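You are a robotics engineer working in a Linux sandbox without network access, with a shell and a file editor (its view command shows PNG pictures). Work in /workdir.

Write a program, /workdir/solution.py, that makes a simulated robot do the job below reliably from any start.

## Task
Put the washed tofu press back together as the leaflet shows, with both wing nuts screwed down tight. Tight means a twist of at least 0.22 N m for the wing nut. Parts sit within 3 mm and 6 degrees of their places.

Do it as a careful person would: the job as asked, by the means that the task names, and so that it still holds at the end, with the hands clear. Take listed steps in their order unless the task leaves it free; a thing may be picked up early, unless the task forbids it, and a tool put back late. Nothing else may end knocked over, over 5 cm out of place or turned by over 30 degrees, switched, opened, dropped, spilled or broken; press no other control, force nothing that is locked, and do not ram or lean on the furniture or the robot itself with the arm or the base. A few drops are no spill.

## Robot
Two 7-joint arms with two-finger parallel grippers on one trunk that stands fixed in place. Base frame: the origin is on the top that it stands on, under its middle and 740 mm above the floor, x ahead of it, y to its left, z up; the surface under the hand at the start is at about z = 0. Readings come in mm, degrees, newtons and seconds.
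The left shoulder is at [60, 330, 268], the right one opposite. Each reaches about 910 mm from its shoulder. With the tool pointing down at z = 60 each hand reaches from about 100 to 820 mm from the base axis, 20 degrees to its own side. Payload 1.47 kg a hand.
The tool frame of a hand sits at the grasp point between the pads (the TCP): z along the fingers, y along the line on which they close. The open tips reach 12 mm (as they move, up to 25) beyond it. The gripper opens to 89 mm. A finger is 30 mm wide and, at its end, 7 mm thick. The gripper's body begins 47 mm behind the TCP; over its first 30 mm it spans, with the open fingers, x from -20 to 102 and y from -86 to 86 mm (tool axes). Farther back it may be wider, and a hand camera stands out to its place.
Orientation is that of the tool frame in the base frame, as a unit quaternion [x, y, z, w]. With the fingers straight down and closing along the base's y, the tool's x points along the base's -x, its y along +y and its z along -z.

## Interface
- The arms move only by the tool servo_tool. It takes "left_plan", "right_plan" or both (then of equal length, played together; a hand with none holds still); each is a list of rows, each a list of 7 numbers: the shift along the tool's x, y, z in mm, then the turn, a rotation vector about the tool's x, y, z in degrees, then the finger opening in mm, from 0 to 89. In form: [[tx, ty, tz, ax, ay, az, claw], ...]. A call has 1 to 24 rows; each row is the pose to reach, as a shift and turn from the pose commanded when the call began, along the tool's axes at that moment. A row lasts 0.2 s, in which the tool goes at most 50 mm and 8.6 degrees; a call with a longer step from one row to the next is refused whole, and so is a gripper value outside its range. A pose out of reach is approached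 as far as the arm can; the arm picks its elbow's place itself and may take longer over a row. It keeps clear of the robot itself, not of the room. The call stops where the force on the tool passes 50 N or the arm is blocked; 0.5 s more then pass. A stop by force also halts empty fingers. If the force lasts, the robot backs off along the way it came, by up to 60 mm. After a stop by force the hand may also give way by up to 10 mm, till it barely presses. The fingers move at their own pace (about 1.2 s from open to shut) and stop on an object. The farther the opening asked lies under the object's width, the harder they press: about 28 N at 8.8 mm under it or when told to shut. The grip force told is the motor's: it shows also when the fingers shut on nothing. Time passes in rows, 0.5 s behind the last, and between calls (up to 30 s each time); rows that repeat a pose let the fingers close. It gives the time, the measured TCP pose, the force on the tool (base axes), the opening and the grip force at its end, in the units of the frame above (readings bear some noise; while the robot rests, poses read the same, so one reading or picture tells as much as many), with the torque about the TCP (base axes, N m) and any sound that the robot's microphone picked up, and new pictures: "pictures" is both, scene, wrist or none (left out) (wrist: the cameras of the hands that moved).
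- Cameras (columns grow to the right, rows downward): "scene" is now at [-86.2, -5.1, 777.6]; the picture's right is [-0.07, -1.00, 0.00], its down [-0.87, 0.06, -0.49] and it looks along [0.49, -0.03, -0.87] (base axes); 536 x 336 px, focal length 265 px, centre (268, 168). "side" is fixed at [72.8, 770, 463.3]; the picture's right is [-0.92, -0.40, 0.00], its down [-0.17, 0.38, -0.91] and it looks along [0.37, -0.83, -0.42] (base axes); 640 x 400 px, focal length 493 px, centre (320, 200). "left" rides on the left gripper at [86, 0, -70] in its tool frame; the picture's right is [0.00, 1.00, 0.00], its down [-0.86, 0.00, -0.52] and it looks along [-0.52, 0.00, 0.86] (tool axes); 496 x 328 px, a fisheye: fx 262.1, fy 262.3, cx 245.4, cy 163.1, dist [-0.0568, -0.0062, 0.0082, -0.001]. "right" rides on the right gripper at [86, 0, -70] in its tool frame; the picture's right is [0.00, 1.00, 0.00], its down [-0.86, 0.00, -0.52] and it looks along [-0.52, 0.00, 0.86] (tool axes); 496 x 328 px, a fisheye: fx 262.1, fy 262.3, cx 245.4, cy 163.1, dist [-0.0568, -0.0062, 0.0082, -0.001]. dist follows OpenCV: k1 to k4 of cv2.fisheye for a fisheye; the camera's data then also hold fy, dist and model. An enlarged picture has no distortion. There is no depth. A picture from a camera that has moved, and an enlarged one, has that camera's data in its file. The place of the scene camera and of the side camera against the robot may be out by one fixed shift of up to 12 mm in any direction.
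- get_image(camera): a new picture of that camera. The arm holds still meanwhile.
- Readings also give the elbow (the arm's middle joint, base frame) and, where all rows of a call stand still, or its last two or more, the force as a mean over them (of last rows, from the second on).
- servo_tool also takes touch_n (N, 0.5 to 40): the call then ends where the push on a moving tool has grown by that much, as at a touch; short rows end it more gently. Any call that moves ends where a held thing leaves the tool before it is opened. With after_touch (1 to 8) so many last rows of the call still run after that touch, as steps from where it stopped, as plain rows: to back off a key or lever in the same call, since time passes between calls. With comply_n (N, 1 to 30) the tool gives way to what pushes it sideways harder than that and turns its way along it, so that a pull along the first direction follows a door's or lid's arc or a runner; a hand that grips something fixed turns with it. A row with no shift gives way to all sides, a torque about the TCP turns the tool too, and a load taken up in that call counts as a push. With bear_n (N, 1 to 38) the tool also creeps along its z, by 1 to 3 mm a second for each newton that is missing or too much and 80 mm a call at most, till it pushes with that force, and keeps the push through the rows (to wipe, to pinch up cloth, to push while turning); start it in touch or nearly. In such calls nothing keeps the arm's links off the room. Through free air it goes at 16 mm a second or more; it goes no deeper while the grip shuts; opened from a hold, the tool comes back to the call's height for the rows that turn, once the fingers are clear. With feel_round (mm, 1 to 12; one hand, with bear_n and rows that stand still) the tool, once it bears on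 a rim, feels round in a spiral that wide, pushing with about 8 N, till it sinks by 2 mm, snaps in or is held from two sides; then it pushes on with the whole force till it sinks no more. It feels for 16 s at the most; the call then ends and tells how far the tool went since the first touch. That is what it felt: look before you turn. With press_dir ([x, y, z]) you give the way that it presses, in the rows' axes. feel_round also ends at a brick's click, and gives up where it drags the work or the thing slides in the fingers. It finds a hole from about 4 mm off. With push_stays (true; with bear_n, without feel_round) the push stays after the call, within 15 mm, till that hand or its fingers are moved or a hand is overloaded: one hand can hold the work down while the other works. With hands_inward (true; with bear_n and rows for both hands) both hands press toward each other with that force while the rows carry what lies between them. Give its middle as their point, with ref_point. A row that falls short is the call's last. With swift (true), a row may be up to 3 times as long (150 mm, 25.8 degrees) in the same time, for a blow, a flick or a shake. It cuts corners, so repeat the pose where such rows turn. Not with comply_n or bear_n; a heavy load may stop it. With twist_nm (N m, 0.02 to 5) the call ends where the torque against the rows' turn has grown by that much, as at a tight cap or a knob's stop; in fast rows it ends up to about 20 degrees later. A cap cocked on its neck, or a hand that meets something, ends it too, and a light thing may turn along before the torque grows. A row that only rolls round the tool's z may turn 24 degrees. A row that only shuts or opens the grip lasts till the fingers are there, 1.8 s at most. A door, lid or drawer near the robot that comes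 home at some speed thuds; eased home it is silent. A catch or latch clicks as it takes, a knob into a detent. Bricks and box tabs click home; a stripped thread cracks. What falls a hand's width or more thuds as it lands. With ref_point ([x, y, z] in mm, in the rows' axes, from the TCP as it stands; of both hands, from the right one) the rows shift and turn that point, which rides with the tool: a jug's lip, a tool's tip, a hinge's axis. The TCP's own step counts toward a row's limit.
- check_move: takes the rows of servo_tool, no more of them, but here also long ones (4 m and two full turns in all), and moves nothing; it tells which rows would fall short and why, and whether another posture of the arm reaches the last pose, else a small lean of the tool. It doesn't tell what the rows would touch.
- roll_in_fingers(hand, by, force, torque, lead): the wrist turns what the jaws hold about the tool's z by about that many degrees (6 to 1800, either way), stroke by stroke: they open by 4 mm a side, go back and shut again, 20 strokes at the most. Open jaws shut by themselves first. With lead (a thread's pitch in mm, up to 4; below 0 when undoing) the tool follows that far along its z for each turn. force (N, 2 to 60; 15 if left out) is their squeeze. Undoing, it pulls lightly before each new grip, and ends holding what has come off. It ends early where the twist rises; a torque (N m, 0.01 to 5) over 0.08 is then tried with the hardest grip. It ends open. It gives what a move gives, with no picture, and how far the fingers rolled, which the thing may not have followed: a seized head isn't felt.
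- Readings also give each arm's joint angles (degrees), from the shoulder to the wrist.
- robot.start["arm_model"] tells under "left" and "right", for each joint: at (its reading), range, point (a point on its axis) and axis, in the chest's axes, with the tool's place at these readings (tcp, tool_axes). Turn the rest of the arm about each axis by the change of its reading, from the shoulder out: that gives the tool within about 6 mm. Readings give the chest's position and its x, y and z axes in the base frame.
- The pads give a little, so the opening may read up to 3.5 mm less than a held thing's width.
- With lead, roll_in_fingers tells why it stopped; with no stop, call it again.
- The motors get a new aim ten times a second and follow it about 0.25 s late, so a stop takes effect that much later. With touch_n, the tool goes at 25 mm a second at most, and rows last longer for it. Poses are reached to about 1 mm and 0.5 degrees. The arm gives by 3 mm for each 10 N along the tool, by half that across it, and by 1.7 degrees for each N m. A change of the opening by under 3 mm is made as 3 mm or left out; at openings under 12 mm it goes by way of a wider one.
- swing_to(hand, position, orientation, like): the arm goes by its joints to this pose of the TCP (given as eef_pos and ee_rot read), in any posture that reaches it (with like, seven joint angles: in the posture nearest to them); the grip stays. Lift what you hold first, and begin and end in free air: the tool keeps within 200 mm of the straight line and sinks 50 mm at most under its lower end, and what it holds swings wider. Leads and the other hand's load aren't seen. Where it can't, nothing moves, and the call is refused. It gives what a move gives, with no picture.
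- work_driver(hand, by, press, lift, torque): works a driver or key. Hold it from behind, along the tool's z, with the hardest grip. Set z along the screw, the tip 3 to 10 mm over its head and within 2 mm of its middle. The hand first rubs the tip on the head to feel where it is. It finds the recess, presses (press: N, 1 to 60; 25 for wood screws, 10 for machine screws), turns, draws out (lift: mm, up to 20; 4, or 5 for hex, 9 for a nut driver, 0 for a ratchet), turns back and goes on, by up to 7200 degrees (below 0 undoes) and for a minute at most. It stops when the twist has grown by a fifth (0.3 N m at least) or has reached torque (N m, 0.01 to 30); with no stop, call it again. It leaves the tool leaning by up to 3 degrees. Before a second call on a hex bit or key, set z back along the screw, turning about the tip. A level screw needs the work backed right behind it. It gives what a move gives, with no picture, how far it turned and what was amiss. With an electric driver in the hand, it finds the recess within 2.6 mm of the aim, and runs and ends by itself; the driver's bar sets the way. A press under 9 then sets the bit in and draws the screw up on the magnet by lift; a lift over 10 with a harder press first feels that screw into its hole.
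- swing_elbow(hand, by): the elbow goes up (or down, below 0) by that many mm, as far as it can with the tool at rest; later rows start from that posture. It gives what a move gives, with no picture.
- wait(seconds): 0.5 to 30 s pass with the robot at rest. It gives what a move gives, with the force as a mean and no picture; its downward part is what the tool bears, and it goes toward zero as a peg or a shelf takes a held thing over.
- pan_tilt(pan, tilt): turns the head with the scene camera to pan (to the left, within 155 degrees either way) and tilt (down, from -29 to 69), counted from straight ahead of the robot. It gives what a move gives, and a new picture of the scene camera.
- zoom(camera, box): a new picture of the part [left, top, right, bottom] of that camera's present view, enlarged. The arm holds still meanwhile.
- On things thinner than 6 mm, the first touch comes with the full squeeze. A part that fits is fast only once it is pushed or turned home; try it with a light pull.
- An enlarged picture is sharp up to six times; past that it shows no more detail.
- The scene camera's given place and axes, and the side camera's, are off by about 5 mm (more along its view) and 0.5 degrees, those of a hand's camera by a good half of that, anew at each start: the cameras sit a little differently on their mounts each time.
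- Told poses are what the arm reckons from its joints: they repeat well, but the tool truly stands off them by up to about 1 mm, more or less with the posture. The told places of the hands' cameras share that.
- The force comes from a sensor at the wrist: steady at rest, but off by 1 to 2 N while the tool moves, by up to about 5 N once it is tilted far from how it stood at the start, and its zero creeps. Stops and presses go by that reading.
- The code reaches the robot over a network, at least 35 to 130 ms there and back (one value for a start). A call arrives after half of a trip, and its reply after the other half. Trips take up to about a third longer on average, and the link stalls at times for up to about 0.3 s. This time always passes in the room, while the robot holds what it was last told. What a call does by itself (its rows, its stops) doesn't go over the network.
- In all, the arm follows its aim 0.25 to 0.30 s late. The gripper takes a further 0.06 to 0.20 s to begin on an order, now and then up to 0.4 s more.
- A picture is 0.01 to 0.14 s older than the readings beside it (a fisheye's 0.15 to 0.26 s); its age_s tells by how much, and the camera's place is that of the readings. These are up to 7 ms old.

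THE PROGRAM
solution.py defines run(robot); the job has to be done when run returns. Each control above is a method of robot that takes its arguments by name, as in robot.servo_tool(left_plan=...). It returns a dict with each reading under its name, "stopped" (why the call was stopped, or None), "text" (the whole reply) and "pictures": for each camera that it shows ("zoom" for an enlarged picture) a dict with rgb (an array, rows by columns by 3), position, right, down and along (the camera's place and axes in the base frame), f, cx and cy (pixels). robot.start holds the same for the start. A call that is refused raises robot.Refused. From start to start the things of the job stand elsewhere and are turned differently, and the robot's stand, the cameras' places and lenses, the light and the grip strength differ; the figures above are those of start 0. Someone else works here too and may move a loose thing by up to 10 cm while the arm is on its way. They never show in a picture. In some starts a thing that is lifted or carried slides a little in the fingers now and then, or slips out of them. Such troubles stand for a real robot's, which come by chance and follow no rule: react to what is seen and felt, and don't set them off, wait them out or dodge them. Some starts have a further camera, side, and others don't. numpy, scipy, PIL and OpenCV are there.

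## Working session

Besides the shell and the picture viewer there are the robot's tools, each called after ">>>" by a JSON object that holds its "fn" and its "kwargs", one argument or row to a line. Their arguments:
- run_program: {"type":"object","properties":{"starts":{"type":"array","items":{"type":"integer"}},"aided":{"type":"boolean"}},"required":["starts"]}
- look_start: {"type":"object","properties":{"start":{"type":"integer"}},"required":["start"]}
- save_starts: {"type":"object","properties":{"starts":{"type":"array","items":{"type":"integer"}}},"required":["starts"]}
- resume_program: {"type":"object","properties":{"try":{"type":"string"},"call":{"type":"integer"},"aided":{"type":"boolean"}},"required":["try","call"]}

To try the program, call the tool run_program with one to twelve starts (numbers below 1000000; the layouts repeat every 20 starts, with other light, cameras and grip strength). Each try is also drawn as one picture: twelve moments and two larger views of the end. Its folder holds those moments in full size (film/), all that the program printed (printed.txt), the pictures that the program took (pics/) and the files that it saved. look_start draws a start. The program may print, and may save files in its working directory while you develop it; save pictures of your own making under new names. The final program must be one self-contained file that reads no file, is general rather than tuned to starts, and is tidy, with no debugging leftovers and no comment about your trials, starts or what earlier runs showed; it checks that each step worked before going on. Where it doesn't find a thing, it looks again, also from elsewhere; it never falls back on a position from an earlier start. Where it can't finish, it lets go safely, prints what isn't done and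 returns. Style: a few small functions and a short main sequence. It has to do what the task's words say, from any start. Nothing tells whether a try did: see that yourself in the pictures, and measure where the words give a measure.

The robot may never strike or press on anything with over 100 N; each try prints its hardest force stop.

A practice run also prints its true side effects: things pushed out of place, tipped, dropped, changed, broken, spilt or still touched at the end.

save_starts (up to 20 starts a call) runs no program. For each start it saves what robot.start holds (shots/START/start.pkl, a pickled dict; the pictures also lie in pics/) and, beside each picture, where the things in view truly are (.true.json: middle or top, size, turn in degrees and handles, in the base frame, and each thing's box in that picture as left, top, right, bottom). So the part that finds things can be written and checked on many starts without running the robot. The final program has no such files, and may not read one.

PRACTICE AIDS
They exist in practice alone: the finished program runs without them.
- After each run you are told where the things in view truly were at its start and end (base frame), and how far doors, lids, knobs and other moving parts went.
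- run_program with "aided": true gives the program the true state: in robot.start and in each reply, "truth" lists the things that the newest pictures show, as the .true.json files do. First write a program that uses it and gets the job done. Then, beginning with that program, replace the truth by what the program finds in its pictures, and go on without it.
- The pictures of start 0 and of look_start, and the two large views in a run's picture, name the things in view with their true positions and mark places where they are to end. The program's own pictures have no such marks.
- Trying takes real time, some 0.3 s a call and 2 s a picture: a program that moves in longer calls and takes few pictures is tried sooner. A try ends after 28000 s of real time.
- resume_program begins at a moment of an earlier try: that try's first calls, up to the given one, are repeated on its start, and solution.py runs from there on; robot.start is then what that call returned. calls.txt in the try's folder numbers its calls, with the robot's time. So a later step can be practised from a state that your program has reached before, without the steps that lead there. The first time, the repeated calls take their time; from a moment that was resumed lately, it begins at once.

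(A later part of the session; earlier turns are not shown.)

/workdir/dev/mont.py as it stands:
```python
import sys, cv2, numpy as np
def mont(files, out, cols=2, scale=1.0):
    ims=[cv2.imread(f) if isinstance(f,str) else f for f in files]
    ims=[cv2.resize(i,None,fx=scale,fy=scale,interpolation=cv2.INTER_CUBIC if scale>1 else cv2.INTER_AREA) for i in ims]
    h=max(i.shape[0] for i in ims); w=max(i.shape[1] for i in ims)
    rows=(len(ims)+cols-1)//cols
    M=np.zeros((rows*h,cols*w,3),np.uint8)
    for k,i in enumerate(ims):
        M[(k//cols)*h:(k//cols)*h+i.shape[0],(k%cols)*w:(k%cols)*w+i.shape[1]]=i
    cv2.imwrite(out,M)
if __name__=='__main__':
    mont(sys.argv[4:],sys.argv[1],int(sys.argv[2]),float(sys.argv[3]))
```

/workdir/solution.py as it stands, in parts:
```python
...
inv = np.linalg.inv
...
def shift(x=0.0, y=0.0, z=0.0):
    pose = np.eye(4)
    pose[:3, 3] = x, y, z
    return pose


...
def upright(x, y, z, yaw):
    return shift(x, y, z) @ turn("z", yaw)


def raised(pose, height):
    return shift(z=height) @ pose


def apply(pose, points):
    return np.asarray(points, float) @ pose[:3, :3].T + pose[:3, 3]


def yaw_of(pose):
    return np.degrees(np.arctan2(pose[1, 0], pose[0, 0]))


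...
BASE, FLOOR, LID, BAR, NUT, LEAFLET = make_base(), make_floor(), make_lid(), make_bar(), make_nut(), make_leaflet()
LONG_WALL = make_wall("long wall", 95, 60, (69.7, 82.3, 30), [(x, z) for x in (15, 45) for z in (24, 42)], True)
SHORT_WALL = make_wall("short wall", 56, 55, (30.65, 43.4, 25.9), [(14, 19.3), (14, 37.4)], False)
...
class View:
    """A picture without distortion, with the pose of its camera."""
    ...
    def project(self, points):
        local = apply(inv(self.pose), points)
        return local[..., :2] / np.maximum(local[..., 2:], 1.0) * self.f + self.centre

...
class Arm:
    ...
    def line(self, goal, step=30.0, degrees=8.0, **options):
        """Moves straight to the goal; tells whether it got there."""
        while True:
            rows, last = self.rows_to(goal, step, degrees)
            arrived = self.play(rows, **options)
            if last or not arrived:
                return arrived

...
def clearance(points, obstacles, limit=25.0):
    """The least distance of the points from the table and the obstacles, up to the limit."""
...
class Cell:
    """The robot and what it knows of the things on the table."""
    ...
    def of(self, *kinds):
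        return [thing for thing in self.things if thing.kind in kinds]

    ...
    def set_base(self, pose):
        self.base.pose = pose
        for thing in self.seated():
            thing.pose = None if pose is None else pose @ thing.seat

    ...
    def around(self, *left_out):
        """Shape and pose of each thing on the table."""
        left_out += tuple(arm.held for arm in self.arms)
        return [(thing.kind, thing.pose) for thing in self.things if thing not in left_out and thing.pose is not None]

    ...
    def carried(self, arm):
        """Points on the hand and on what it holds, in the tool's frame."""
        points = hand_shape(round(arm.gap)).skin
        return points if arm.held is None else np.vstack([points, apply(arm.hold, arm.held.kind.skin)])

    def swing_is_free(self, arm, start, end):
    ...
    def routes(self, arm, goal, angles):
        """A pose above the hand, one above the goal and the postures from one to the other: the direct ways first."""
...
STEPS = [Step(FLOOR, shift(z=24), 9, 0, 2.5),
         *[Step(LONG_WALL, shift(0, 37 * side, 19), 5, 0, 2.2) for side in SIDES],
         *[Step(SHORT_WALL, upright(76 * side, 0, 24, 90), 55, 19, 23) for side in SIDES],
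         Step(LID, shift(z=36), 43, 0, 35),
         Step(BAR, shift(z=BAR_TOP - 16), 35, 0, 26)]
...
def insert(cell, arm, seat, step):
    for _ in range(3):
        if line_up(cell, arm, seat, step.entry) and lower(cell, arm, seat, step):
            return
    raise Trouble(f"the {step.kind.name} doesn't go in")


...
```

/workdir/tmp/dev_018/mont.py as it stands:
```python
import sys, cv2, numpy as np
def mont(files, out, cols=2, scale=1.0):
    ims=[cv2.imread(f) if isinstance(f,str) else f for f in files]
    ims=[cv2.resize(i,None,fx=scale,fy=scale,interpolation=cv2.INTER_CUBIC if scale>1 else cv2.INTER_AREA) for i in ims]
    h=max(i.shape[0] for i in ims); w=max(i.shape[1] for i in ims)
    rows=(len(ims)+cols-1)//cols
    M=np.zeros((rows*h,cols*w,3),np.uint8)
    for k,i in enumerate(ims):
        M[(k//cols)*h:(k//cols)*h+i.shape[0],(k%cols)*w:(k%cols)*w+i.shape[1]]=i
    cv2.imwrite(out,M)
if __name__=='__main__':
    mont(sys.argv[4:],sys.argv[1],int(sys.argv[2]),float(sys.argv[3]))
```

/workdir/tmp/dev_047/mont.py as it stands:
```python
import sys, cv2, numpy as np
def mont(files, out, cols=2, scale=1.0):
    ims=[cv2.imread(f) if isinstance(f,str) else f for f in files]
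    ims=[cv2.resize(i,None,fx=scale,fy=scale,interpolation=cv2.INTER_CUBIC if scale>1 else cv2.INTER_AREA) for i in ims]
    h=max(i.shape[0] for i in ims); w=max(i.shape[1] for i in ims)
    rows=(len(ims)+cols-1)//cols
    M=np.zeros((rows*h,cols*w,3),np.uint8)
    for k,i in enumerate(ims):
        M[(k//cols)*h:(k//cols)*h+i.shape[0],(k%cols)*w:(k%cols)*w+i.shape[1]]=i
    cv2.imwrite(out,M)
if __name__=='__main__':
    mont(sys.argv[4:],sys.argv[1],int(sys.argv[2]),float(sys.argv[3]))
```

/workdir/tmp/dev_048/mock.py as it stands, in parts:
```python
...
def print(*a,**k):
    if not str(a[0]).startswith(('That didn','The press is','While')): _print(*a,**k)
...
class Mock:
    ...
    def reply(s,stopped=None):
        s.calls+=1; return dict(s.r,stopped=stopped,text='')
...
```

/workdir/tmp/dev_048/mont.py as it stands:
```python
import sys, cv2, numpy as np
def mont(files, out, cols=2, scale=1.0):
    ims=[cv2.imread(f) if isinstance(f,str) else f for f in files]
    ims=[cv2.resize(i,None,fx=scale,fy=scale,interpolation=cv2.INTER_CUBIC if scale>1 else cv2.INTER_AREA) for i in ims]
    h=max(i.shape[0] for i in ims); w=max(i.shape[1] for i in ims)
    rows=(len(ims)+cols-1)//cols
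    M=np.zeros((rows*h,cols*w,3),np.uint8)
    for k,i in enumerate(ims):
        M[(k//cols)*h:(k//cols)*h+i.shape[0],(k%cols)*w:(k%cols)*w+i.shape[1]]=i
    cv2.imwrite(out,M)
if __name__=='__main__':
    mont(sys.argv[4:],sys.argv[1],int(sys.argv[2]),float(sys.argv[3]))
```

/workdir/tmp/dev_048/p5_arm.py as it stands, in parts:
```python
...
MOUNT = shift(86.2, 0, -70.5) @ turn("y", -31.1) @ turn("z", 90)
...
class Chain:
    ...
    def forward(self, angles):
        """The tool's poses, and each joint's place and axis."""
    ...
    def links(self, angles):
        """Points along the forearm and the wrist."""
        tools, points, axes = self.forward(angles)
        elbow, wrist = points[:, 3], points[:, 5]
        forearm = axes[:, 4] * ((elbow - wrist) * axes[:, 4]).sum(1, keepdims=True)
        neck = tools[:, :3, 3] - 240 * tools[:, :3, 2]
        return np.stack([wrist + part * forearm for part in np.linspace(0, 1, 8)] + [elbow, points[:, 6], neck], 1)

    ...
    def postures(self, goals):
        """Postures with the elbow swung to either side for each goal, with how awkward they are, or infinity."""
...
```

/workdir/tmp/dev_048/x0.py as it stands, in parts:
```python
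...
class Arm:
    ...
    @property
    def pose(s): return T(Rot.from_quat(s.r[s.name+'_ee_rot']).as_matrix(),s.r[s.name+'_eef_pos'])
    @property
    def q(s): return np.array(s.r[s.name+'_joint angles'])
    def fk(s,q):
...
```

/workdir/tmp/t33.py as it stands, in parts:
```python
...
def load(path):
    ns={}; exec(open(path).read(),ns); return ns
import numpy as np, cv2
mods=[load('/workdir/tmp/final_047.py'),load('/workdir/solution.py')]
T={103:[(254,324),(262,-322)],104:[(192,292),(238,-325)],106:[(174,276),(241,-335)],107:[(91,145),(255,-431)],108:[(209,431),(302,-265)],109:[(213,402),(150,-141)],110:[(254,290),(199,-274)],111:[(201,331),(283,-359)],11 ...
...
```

View /workdir/tmp/m.png

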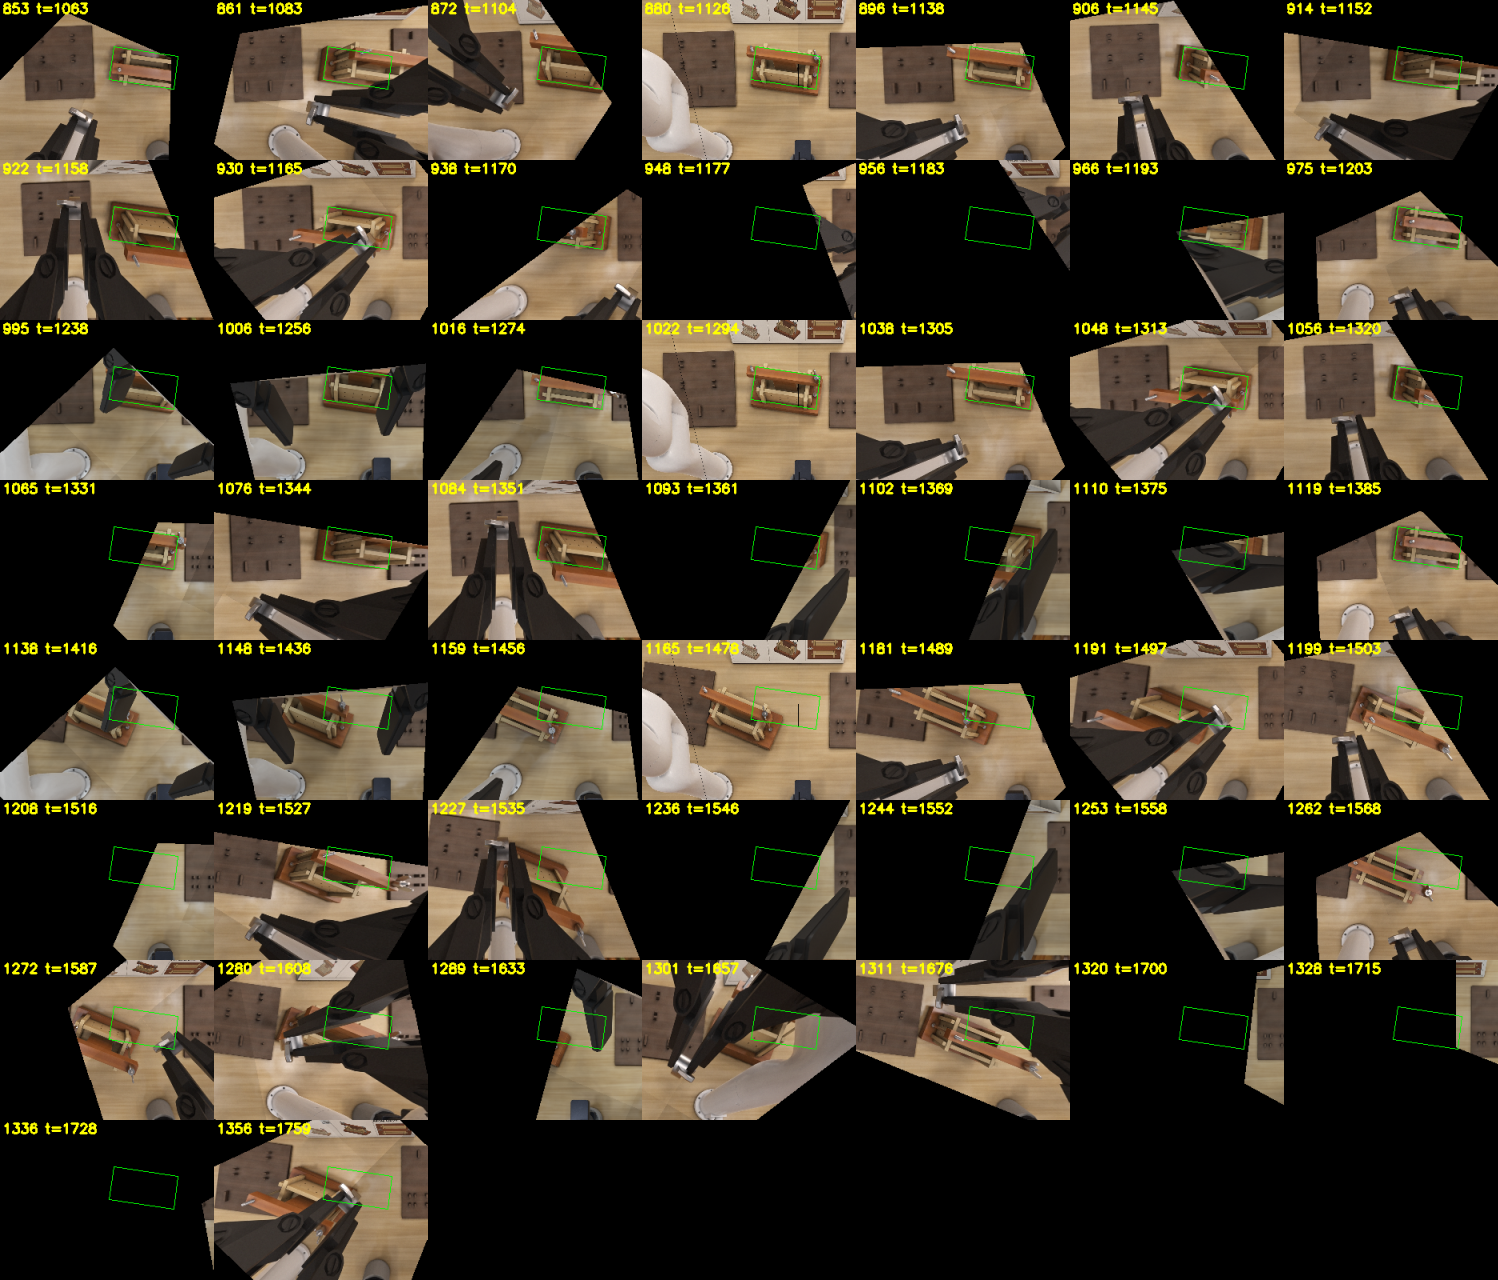

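```bash
cd /workdir/dev; sed -n '140,245p' p6_cell.py; sed -n '/    def swing/,/    def look/p' p5_arm.py; sed -n '/^def pick/,/^def take/p' p8_parts.py
```

```text
        left = np.nonzero(costs < np.inf)
        if len(left[0]):
            costs[left] += self.tightness(arm, angles[left])
            if lift:
                higher, reached = arm.chain.solve(raised(poses[left[0]], lift), angles[left])
                costs[left] += np.where(reached, self.tightness(arm, higher), np.inf)
        best = np.arange(len(costs)), costs.argmin(1)
        return angles[best], costs[best]

    def tightness(self, arm, angles):
        """The cost of the arm's nearness to tall things and to the robot, for each posture."""
        points = arm.chain.links(angles).reshape(-1, 3)
        room = points[:, 2].copy()
        for shape, pose in self.obstacles() + self.parked[self.other(arm)]:
            if apply(pose, shape.corners)[:, 2].max() > 100:
                room = np.minimum(room, shape.distance(apply(inv(pose), points)))
        corners, tools = hand_shape(OPEN).corners[::2], arm.chain.forward(angles)[0]
        hands = corners @ tools[:, :3, :3].transpose(0, 2, 1) + tools[:, None, :3, 3]
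        apart = self.parked[self.other(arm)][0][0].distance(hands.reshape(-1, 3)) if self.parked[self.other(arm)] else room
        room = np.minimum(room.reshape(len(angles), -1).min(1) - 52, apart.reshape(len(angles), -1).min(1))
        clear = (room > 0) & arm.chain.clears_itself(angles, corners)
        return np.where(clear, 2 * np.exp(-np.abs(room) / 15), np.inf)

    def carried(self, arm):
        """Points on the hand and on what it holds, in the tool's frame."""
        points = hand_shape(round(arm.gap)).skin
        return points if arm.held is None else np.vstack([points, apply(arm.hold, arm.held.kind.skin)])

    def swing_is_free(self, arm, start, end):
        other, points = self.other(arm), self.carried(arm)
        robot = self.frame + [(other.chain.bulk(other.angles), np.eye(4)), (hand_shape(OPEN), other.pose)]
        path = np.linspace(start, end, int(np.abs(end - start).max() / 4) + 2)
        spots = [apply(pose, points) for pose in arm.chain.forward(path)[0]]
        links = arm.chain.links(path).reshape(-1, 3)
        margin = min(5, clearance(spots[0], robot) - 4, clearance(spots[-1], robot) - 4)
        return (arm.chain.clears_itself(path, points[::3]).all()
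                and clearance(links, self.around(), 60) > 52 and clearance(links, robot, 40) > 30
                and all(spot[:, 2].min() > TRAVEL_HEIGHTS[0] - 20 and clearance(spot, self.around()) > 20
                        and clearance(spot, robot) > margin for spot in spots))

    def stations(self, arm, pose, angles):
        """Places over the pose, if possible well in front of the robot, from or to which the arm may swing.

        Each comes with its cost and the arm's posture.
        """
        points, things = apply(pose, self.carried(arm)), self.around()
        lifts = np.unique(np.maximum(np.array(TRAVEL_HEIGHTS) - points[:, 2].min(), 0))
        x, y = (self.feet - pose[:2, 3]).T
        out = max([0, *(x + np.sqrt(np.abs(BERTH ** 2 - y ** 2)))[np.abs(y) < BERTH]])
        least, parts = min(10, clearance(points, things) - 1), np.linspace(0.1, 1, 10)
        moves = np.array([(0, 0, lift) for lift in lifts] + [
            (out, 0, lift) for lift in lifts
            if out and all(clearance(points + (part * out, 0, part * lift), things) > least for part in parts)])
        poses = np.array([shift(*move) @ pose for move in moves])
        postures, reached = arm.chain.solve(poses, np.tile(angles, (len(poses), 1)))
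        costs = moves[:, 2] + 3 * (out - moves[:, 0])
        return list(zip(costs[reached], poses[reached], postures[reached]))

    def routes(self, arm, goal, angles):
        """A pose above the hand, one above the goal and the postures from one to the other: the direct ways first."""
        ways = list(itertools.product(self.stations(arm, arm.aim, arm.angles), self.stations(arm, goal, angles)))
        ways.sort(key=lambda way: way[0][0] + way[1][0])
        yield from ((start, end, [before, after]) for (_, start, before), (_, end, after) in ways)
        halts = []
        for pose, seed in ((arm.aim, arm.angles), (goal, angles)):
            poses = np.array([pointing_down(360, y, z, yaw_of(pose)) for z in (220, 330)
                              for y in (arm.shoulder[1], np.clip(pose[1, 3], -400, 400), arm.shoulder[1] / 3)])
            postures, reached = arm.chain.solve(poses, np.tile(seed, (len(poses), 1)))
            halts.append(list(postures[reached]))
        for between in [[halt] for halt in halts[0] + halts[1]] + list(itertools.product(*halts)):
            yield from ((start, end, [before, *between, after]) for (_, start, before), (_, end, after) in ways)

    def hop(self, arm, goal, angles):
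        """Rises, swings over to the goal in the given posture, and stays above it; tells whether there was a way.

        The arm picks its own posture as it rises, so the swing is checked again from there.
        """
        free = functools.cache(lambda before, after: self.swing_is_free(arm, np.array(before), np.array(after)))
        rises = functools.cache(lambda move: norm(move) < 3 or arm.reaches(shift(*move) @ arm.aim))
        for start, end, postures in self.routes(arm, goal, angles):
            move, stops = tuple((start - arm.aim)[:3, 3]), [tuple(posture) for posture in postures]
            if all(map(free, stops, stops[1:])) and rises(move):
                if norm(move) >= 3:
                    arm.go(start, 40)
                    if not self.swing_is_free(arm, arm.angles, postures[1]):
                        note("POSTURE differs", arm.name, arm.angles, postures[0])  #D
                        return self.hop(arm, goal, angles)
                for halt in postures[1:-1]:
                    arm.swing(arm.chain.forward(halt[None])[0][0], halt)
                arm.swing(end, postures[-1])
                return True
        return False

    def unwind(self, arm):
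        """Gets the arm out of a corner: high up, and then into an easy posture in front of its shoulder."""
        front = pointing_down(380, arm.shoulder[1], 340, 0)
        note("unwind", arm.name, arm.aim[:3, 3], arm.angles)  #D
        for x, z in ((0, 220), (300, 220), (300, 340)):
            if gap_between(arm.aim, front)[0] > 10 and (x == 0 or arm.aim[2, 3] > OVER_STUDS + 30):
                arm.line(shift(max(0, x - arm.aim[0, 3]), 0, max(0, z - arm.aim[2, 3])) @ arm.aim, touch_n=10)
        if gap_between(arm.aim, front)[0] > 10 and arm.aim[2, 3] > 260:
            arm.swing(front, self.postures(arm, [front])[0][0])

    def approach(self, arm, goal, angles):
        if not self.hop(arm, goal, angles):
            self.unwind(arm)
    def swing(self, goal, angles):
        """Goes by the joints; where the robot refuses, the way is taken in halves."""
        try:
            self.reply = self.robot.swing_to(hand=self.name, position=goal[:3, 3].tolist(), like=angles.tolist(),
                                             orientation=Rotation.from_matrix(goal[:3, :3]).as_quat().tolist())
        except self.robot.Refused as refusal:
            note("swing refused", self.angles, angles)  #D
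            if np.abs(angles - self.angles)[:6].max() < 25:
                raise NoWay(f"the {self.name} arm finds no way: {refusal}") from None
            middle = (self.angles + angles) / 2
            self.swing(self.chain.forward(middle[None])[0][0], middle)
            self.swing(goal, angles)
        self.aim = self.pose
        heard(self)  #D
        self.check_hold()
        if self.reply["stopped"]:
            raise Trouble(f"the {self.name} arm was held up: {self.reply['stopped']}")

    def box_round(self, points):
        """The part of the fisheye picture whose enlargement shows the points."""
        local = apply(inv(self.pose @ MOUNT @ self.correction), points)
        flat = np.clip(local[:, :2] / np.maximum(local[:, 2:], 20), -0.85, 0.85)
        half = np.ptp(flat, axis=0).max() / 2 + 0.06
        square = (flat.min(0) + flat.max(0)) / 2 + half * np.array([(-1, -1), (1, -1), (1, 1), (-1, 1)])
        angles = np.arctan(norm(square, axis=1, keepdims=True))
        pixels = unit(square) * angles * (1 + self.lens["dist"][0] * angles ** 2) * self.lens["f"]
        columns, rows = np.sort(pixels + (self.lens["cx"], self.lens["cy"]), axis=0).T
        height, width = self.lens["rgb"].shape[:2]
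        left, top = np.clip([columns[1], rows[1]], 0, [width - 40, height - 40])
        right, bottom = np.clip([columns[2], rows[2]], [left + 40, top + 40], [width, height])
        return [float(value) for value in (left, top, right, bottom)]

    def look(self, points, settle=True):
def pick(arm, thing, grasp):
    """Goes down on the thing from above it and lifts it; tells whether it is then in the hand."""
    tool, opening = thing.pose @ grasp.tool @ inv(arm.bias), min(OPEN, grasp.width + grasp.play)
    arm.fingers(opening)
    if arm.line(raised(tool, 8), 5, touch_n=6):
        if thing.kind is NUT:
            arm.line(raised(tool, -5), 1, touch_n=2.5)
            arm.go(raised(arm.aim, finger_reach(grasp.width - grasp.slack) - finger_reach(opening) + 0.5))
        else:
            arm.line(tool, 2.5, touch_n=6)
    note("down", str(arm.reply["stopped"])[:18], (arm.pose - tool)[:3, 3])  #D
    taken = arm.pose[2, 3] - tool[2, 3] < 3.5 and grip(arm, thing, grasp)
    free = arm.rise(15, 5, touch_n=12)
    arm.check_hold()
    if taken and not free:
        note("stuck", arm.reply["stopped"])  #D
        arm.line(tool, 3, touch_n=4)
        let_go(arm)
    arm.rise(35, 20)
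    arm.check_hold()
    return taken and free


def take(cell, thing, planner):
```

```bash
cd /workdir; cat > tmp/t34.py <<'EOF'
import sys,json,pickle,types
exec(open('/workdir/solution.py').read())
np.set_printoptions(suppress=True,precision=0,linewidth=160)
robot=types.SimpleNamespace(start=pickle.load(open('/workdir/shots/11/start.pkl','rb')))
cell=Cell(robot); L,R=cell.arms
for t,st in zip([cell.of(FLOOR)[0],*cell.of(LONG_WALL),*cell.of(SHORT_WALL),*cell.of(LID),*cell.of(BAR)],STEPS): t.seat=st.seat
cell.of(NUT)[0].seat=shift(104,0,118)
cell.set_base(upright(345,61,0,-98)); cell.of(LEAFLET)[0].pose=upright(539,60,0,0)
def put(arm,ang):
    pose=arm.chain.forward(ang[None])[0][0]
    arm.reply=dict(arm.reply); arm.reply[arm.name+'_joint angles']=ang; arm.reply[arm.name+'_eef_pos']=pose[:3,3]; arm.reply[arm.name+'_ee_rot']=Rotation.from_matrix(pose[:3,:3]).as_quat(); arm.aim=pose
for a in cell.arms: put(a,cell.rests[a])
print('rest',R.angles,R.pose[:3,3])
for i in (988,1131):
    j=json.load(open(f'/workdir/runs/048_start111/pics/{i}_zoom.json')); j['rgb']=np.zeros((4,4,3)); goal=View(j).pose@inv(MOUNT)
    (ang,),(cost,)=cell.postures(R,[raised(goal,-65)],65); print(i,goal[:3,3],yaw_of(goal),ang,cost)
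    for k,(start,end,ps) in enumerate(cell.routes(R,goal,ang)):
        ok=all(cell.swing_is_free(R,a,b) for a,b in zip(ps,ps[1:]))
        path=np.linspace(ps[0],ps[-1],40); poses=R.chain.forward(path)[0]; pts=cell.carried(R)
        cl=[clearance(apply(p,pts),cell.around(),200) for p in poses]; m=int(np.argmin(cl))
        print('  ',ok,len(ps),start[:3,3],end[:3,3],'hand clearance %.0f at'%cl[m],poses[m][:3,3],'links %.0f'%clearance(R.chain.links(path).reshape(-1,3),cell.around(),200))
        if ok:
            print('   path',[p[:3,3].round().astype(int).tolist() for p in poses[::4]]); break
EOF
python3 tmp/t34.py; cat dev/debug.py | sed -n '/def heard/,/^def /p'; sed -n '/^class Chain/,/^class Arm/p' dev/p5_arm.py | head -120
```

```text
rest [-98. -13.  -0. 129.  -0.  64. -39.] [  -0. -730.  240.]
988 [ 83. 148.  90.] 116.29728390656138 [ 43.  30.  44. 125. -34.  38.  -5.] 3.4166558213321574
   False 2 [  -0. -730.  240.] [200. 148. 117.] hand clearance -8 at [305.  94. 121.] links 133
   False 2 [  -0. -730.  242.] [200. 148. 117.] hand clearance -8 at [305.  94. 121.] links 133
   True 2 [  -0. -730.  240.] [200. 148. 182.] hand clearance 35 at [414.  -6. 186.] links 187
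   path [[0, -730, 240], [123, -739, 233], [247, -710, 226], [359, -643, 218], [448, -542, 211], [504, -416, 203], [518, -275, 196], [488, -134, 190], [414, -6, 186], [303, 96, 183]]
1131 [ 88. 147.  90.] 115.78335008123996 [ 43.  30.  44. 125. -35.  37.  -5.] 3.21690212703742
   False 2 [  -0. -730.  240.] [199. 147. 117.] hand clearance -8 at [304.  94. 121.] links 133
   False 2 [  -0. -730.  242.] [199. 147. 117.] hand clearance -8 at [304.  94. 121.] links 133
   True 2 [  -0. -730.  240.] [199. 147. 182.] hand clearance 36 at [414.  -6. 186.] links 188
   path [[0, -730, 240], [123, -739, 233], [247, -710, 226], [359, -643, 219], [448, -542, 211], [503, -416, 203], [517, -275, 197], [487, -134, 191], [414, -6, 186], [302, 95, 183]]
def heard(arm):
    r=arm.reply
    m=re.search(r'.{0,60}(sound|heard|thud|crack|click|microphone).{0,100}',r.get('text',''))
    if m: note('HEARD t',r.get('t'),m.group(0))
    st=str(r['stopped'])
    if r['stopped'] and 'torque grew' not in st and 'changed by as much' not in st: note('STOP t',r.get('t'),st[:170])
class Chain:
    """An arm's kinematics, for many postures at once."""

    def __init__(self, model, chest):
        self.rest, self.limits = np.array(model["at"]), np.array(model["range"]) + (2, -2)
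        self.points, self.axes = apply(chest, model["point"]), unit(np.array(model["axis"])) @ chest[:3, :3].T
        self.tool = shift(*model["tcp"])
        self.tool[:3, :3] = Rotation.from_matrix(np.array(model["tool_axes"]).T).as_matrix()
        self.tool = chest @ self.tool

    def forward(self, angles):
        """The tool's poses, and each joint's place and axis."""
        frames, points, axes = np.tile(np.eye(4), (len(angles), 1, 1)), [], []
        for point, axis, angle in zip(self.points, self.axes, np.radians(angles - self.rest).T):
            points.append(frames[:, :3, :3] @ point + frames[:, :3, 3])
            axes.append(frames[:, :3, :3] @ axis)
            step = np.tile(np.eye(4), (len(angles), 1, 1))
            step[:, :3, :3] = Rotation.from_rotvec(angle[:, None] * axis).as_matrix()
            step[:, :3, 3] = point - step[:, :3, :3] @ point
            frames = frames @ step
        return frames @ self.tool, np.stack(points, 1), np.stack(axes, 1)

    def links(self, angles):
        """Points along the forearm and the wrist."""
        tools, points, axes = self.forward(angles)
        elbow, wrist = points[:, 3], points[:, 5]
        forearm = axes[:, 4] * ((elbow - wrist) * axes[:, 4]).sum(1, keepdims=True)
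        neck = tools[:, :3, 3] - 240 * tools[:, :3, 2]
        return np.stack([wrist + part * forearm for part in np.linspace(0, 1, 8)] + [elbow, points[:, 6], neck], 1)

    def housing(self, points, axes):
        """Where the upper arm starts, to one side of the shoulder."""
        return points[..., 1, :] + 90 * axes[..., 1, :] * np.sign(self.axes[0, 2])

    def clears_itself(self, angles, carried):
        """Whether the points that the tool carries stay off the shoulder and the upper arm."""
        tools, points, axes = self.forward(angles)
        spots = carried @ tools[:, :3, :3].transpose(0, 2, 1) + tools[:, None, :3, 3]
        housing, clear = self.housing(points, axes), np.ones(len(angles), bool)
        for end in (points[:, 1], points[:, 2]):
            span, offsets = (end - housing)[:, None], spots - housing[:, None]
            along = np.clip((offsets * span).sum(2, keepdims=True) / (span ** 2).sum(2, keepdims=True), 0, 1)
            clear &= norm(offsets - along * span, axis=2).min(1) > 66
        return clear

    def bulk(self, angles):
        """The room that the upper arm and the forearm take in one posture, with the margin that the robot keeps."""
        _, (points,), (axes,) = self.forward(angles[None])
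        housing = self.housing(points, axes)
        ball = 80 * unit(np.delete(box_corners(*[(-1, 0, 1)] * 3), 13, 0))
        bulk = Shape()
        for ends in ([points[1], housing], [housing, points[2]], [points[3], points[5]], [points[5], points[6]]):
            bulk.solid(np.vstack([end + ball for end in ends]))
        return bulk

    def solve(self, goals, seeds):
        """Joint angles for each goal, keeping the elbow's swivel near its seed, and whether they reach it."""
        angles = seeds.copy()
        for count in range(45):
            tools, points, axes = self.forward(angles)
            turns = Rotation.from_matrix(goals[:, :3, :3] @ tools[:, :3, :3].transpose(0, 2, 1)).as_rotvec()
            error = np.c_[goals[:, :3, 3] - tools[:, :3, 3], 200 * turns]
            rates = np.concatenate([np.cross(axes, tools[:, None, :3, 3] - points), 200 * axes], 2)
            pinned = (angles <= self.limits[:, 0]) | (angles >= self.limits[:, 1])
            pinned[:, 6] = False
            rates[pinned] *= 0.3
            swivel = np.zeros_like(angles)
            swivel[:, 2] = np.radians(seeds - angles)[:, 2] * 0.2 * (count < 30)
            error_left = error - np.einsum("nj,njk->nk", swivel, rates)
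            push = np.linalg.solve(rates.transpose(0, 2, 1) @ rates + 100 * np.eye(6), error_left[..., None])
            step = np.degrees((rates @ push)[..., 0] + swivel)
            angles += step * np.minimum(1, 20 / np.maximum(np.abs(step).max(1, keepdims=True), 1e-9))
            angles[:, :6] = np.clip(angles[:, :6], *self.limits[:6].T)
        angles[:, 6] = (angles[:, 6] + 180) % 360 - 180
        return angles, (norm(error, axis=1) < 1) & (np.abs(angles[:, 6]) < self.limits[6, 1])

    def postures(self, goals):
        """Postures with the elbow swung to either side for each goal, with how awkward they are, or infinity."""
        swivels = np.array([0.0, 45, -45, 80, -80])
        away = goals[:, :3, 3] - 250 * goals[:, :3, 2] - self.points[0]
        seeds = np.tile([0.0, 10, 0, 130, 0, 70, 0], (len(goals), len(swivels), 1))
        seeds[..., 0] = np.degrees(np.arctan2(away[:, 1:2], away[:, :1])) * np.sign(self.axes[0, 2]) - swivels
        seeds[..., 2] = swivels
        angles, reached = self.solve(np.repeat(goals, len(swivels), 0), seeds.reshape(-1, 7))
        slack = np.minimum(angles - self.limits[:, 0], self.limits[:, 1] - angles)
        awkward = (np.exp(-slack / (6, 6, 6, 4, 6, 6, 12)).sum(1) * 4 + (angles[:, 2] / 50) ** 2 + (angles[:, 4] / 70) ** 2
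                   + 6 * np.exp(-np.abs(angles[:, 5]) / 12) + 8 * np.exp((10 - angles[:, 3]) / 30)
                   + np.exp((angles[:, 3] - 165) / 7))
        reached &= (angles[:, 5] > 8) & (np.abs(angles[:, 4]) < 110) & (angles[:, 1] + angles[:, 3] < 240)
        return angles.reshape(len(goals), -1, 7), np.where(reached, awkward, np.inf).reshape(len(goals), -1)


class Arm:
```

```bash
cd /workdir/runs; grep -h -B3 "TROUBLE the .* slipped out" 03[023]_*/log.txt 04[2-6]*/log.txt | grep -v "^--" | cut -c1-200 | head -40; echo; grep -h -B1 "^steps" 03[023]_*/log.txt | grep -c SHORT; grep -h "^steps" 03[023]_*/log.txt | wc -l; grep -h "^grip " 033_*/log.txt | head -8; grep -rh "finger_force" ../dev/*.py | head
```

```text
down None [-1.04 0.99 -0.30]
grip 11.90 [0.50 0.20 -0.20]
STOP t 403.40 stopped in row 2 (left hand): the held thing left the tool; the commanded pose is now the measured one
TROUBLE the long wall slipped out
down None [0.28 -0.23 -0.48]
grip 58.00 [0.00 0.30 0.40]
STOP t 205.30 stopped in row 3 (left hand): the held thing left the tool; the commanded pose is now the measured one
TROUBLE the slotted floor slipped out
down None [0.16 -1.04 1.27]
grip 42.80 [-0.10 0.10 0.60]
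STOP t 645.20 stopped in row 2 (left hand): the held thing left the tool; the commanded pose is now the measured one
TROUBLE the wing nut slipped out
down None [-0.48 0.33 -0.07]
grip 58.00 [0.00 -0.50 -0.20]
STOP t 153.40 stopped in row 1 (left hand): the held thing left the tool; the commanded pose is now the measured one
TROUBLE the slotted floor slipped out
down None [-0.37 0.82 0.32]
grip 11.90 [0.00 -0.20 0.70]
STOP t 226.90 stopped in row 2 (left hand): the held thing left the tool; the commanded pose is now the measured one
TROUBLE the long wall slipped out
grip 12.00 [-0.20 0.10 0.90]
HEARD t 187.10 heard: thud
STOP t 187.10 stopped in row 2 (left hand): the held thing left the tool; the commanded pose is now the measured one
TROUBLE the long wall slipped out
down None [-0.79 0.10 -2.92]
grip 42.00 [0.00 1.30 2.30]
STOP t 1009.30 stopped in row 2 (right hand): the held thing left the tool; the commanded pose is now the measured one
TROUBLE the wing nut slipped out
grip 42.00 [-0.90 0.00 1.50]
HEARD t 974.60 heard: thud
STOP t 974.60 stopped in row 2 (left hand): the held thing left the tool; the commanded pose is now the measured one
TROUBLE the wing nut slipped out
down None [0.75 0.13 -1.06]
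grip 12.00 [-0.60 0.10 0.30]
STOP t 332.90 stopped in row 2 (left hand): the held thing left the tool; the commanded pose is now the measured one
TROUBLE the short wall slipped out
grip 41.90 [-0.20 0.40 -0.30]
swing refused [57 32 -3.30 90 1.90 59 110] [35 26 2.73 103 72 67 -123]
STOP t 1192.50 stopped in row 4 (right hand): the held thing left the tool; the commanded pose is now the measured one
TROUBLE the wing nut slipped out

0
224
grip 59.10 [0.70 -0.70 0.40]
grip 58.10 [0.10 -0.30 0.50]
grip 11.90 [0.10 0.30 0.30]
grip 11.90 [0.20 0.40 0.30]
grip 11.90 [0.30 0.20 0.40]
grip 11.90 [0.50 0.10 0.00]
grip 19.90 [0.40 -0.50 -0.10]
grip 28.00 [0.70 -0.10 -0.10]
        note("gap", arm.gap, arm.reading("force"), arm.reading("finger_force"))  #D
```

```bash
cd /workdir/runs/048_start111/pics; python3 - <<'EOF'
import json,sys
sys.path.insert(0,'/workdir/dev')
from mont import mont
exec(open('/workdir/solution.py').read())
ims=[]
for i in (848,1592):
    j=json.load(open(f'{i}_zoom.json')); j['rgb']=cv2.imread(f'{i}_zoom.png')[...,::-1].copy(); v=View(j); tool=v.pose@inv(MOUNT)
    im=cv2.imread(f'{i}_zoom.png'); c=v.project(apply(tool,(10,0,20))).astype(int)
    crop=cv2.resize(im[c[1]-80:c[1]+80,c[0]-80:c[0]+80],None,fx=4,fy=4,interpolation=cv2.INTER_CUBIC)
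    for y in range(-15,16,5):
        p=(v.project(apply(tool,(15,y,5)))-c+80)*4; cv2.line(crop,(int(p[0]),int(p[1])),(int(p[0]),int(p[1])+14),(0,255,0),1)
    ims.append(crop)
mont(ims,'/workdir/tmp/m.png',2,1.0)
EOF
cd /workdir/runs; grep -h -B1 "TROUBLE the .* slipped out" 0[234]*/log.txt | grep -v "^--\|TROUBLE" | sed -e 's/[-0-9.]\+/N/g' | cut -c1-110 | sort | uniq -c | sort -rn | head; grep -h "^gap " */log.txt | head -12
```

```text
     20 STOP t N stopped in row N (left hand): the held thing left the tool; the commanded pose is now the measured on
     15 STOP t N stopped in row N (right hand): the held thing left the tool; the commanded pose is now the measured o
     13 STOP t N stopped (right hand): the held thing left the tool; the commanded pose is now the measured one
      8 STOP t N stopped (left hand): the held thing left the tool; the commanded pose is now the measured one
      2 grip N [N N N]
      1 STOP t N stopped in row N (left hand): the force on the tool changed by as much as was asked; the commanded po
gap 58.00 [-0.20 -0.10 0.10] [25]
gap 58.00 [-0.30 0.30 0.30] [25]
gap 11.90 [-0.60 0.10 0.40] [26]
gap 11.90 [-0.20 0.20 0.20] [25]
gap 11.90 [-0.30 0.00 0.50] [26]
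gap 58.00 [-0.50 0.10 0.20] [26]
gap 11.90 [-0.10 0.00 0.30] [25]
gap 11.90 [-0.20 0.10 0.10] [25]
gap 11.90 [-0.30 0.10 0.20] [25]
gap 11.90 [0.10 -0.20 0.10] [26]
gap 20.20 [-0.30 -0.60 0.40] [25]
gap 28.10 [0.10 -0.20 0.50] [25]
```

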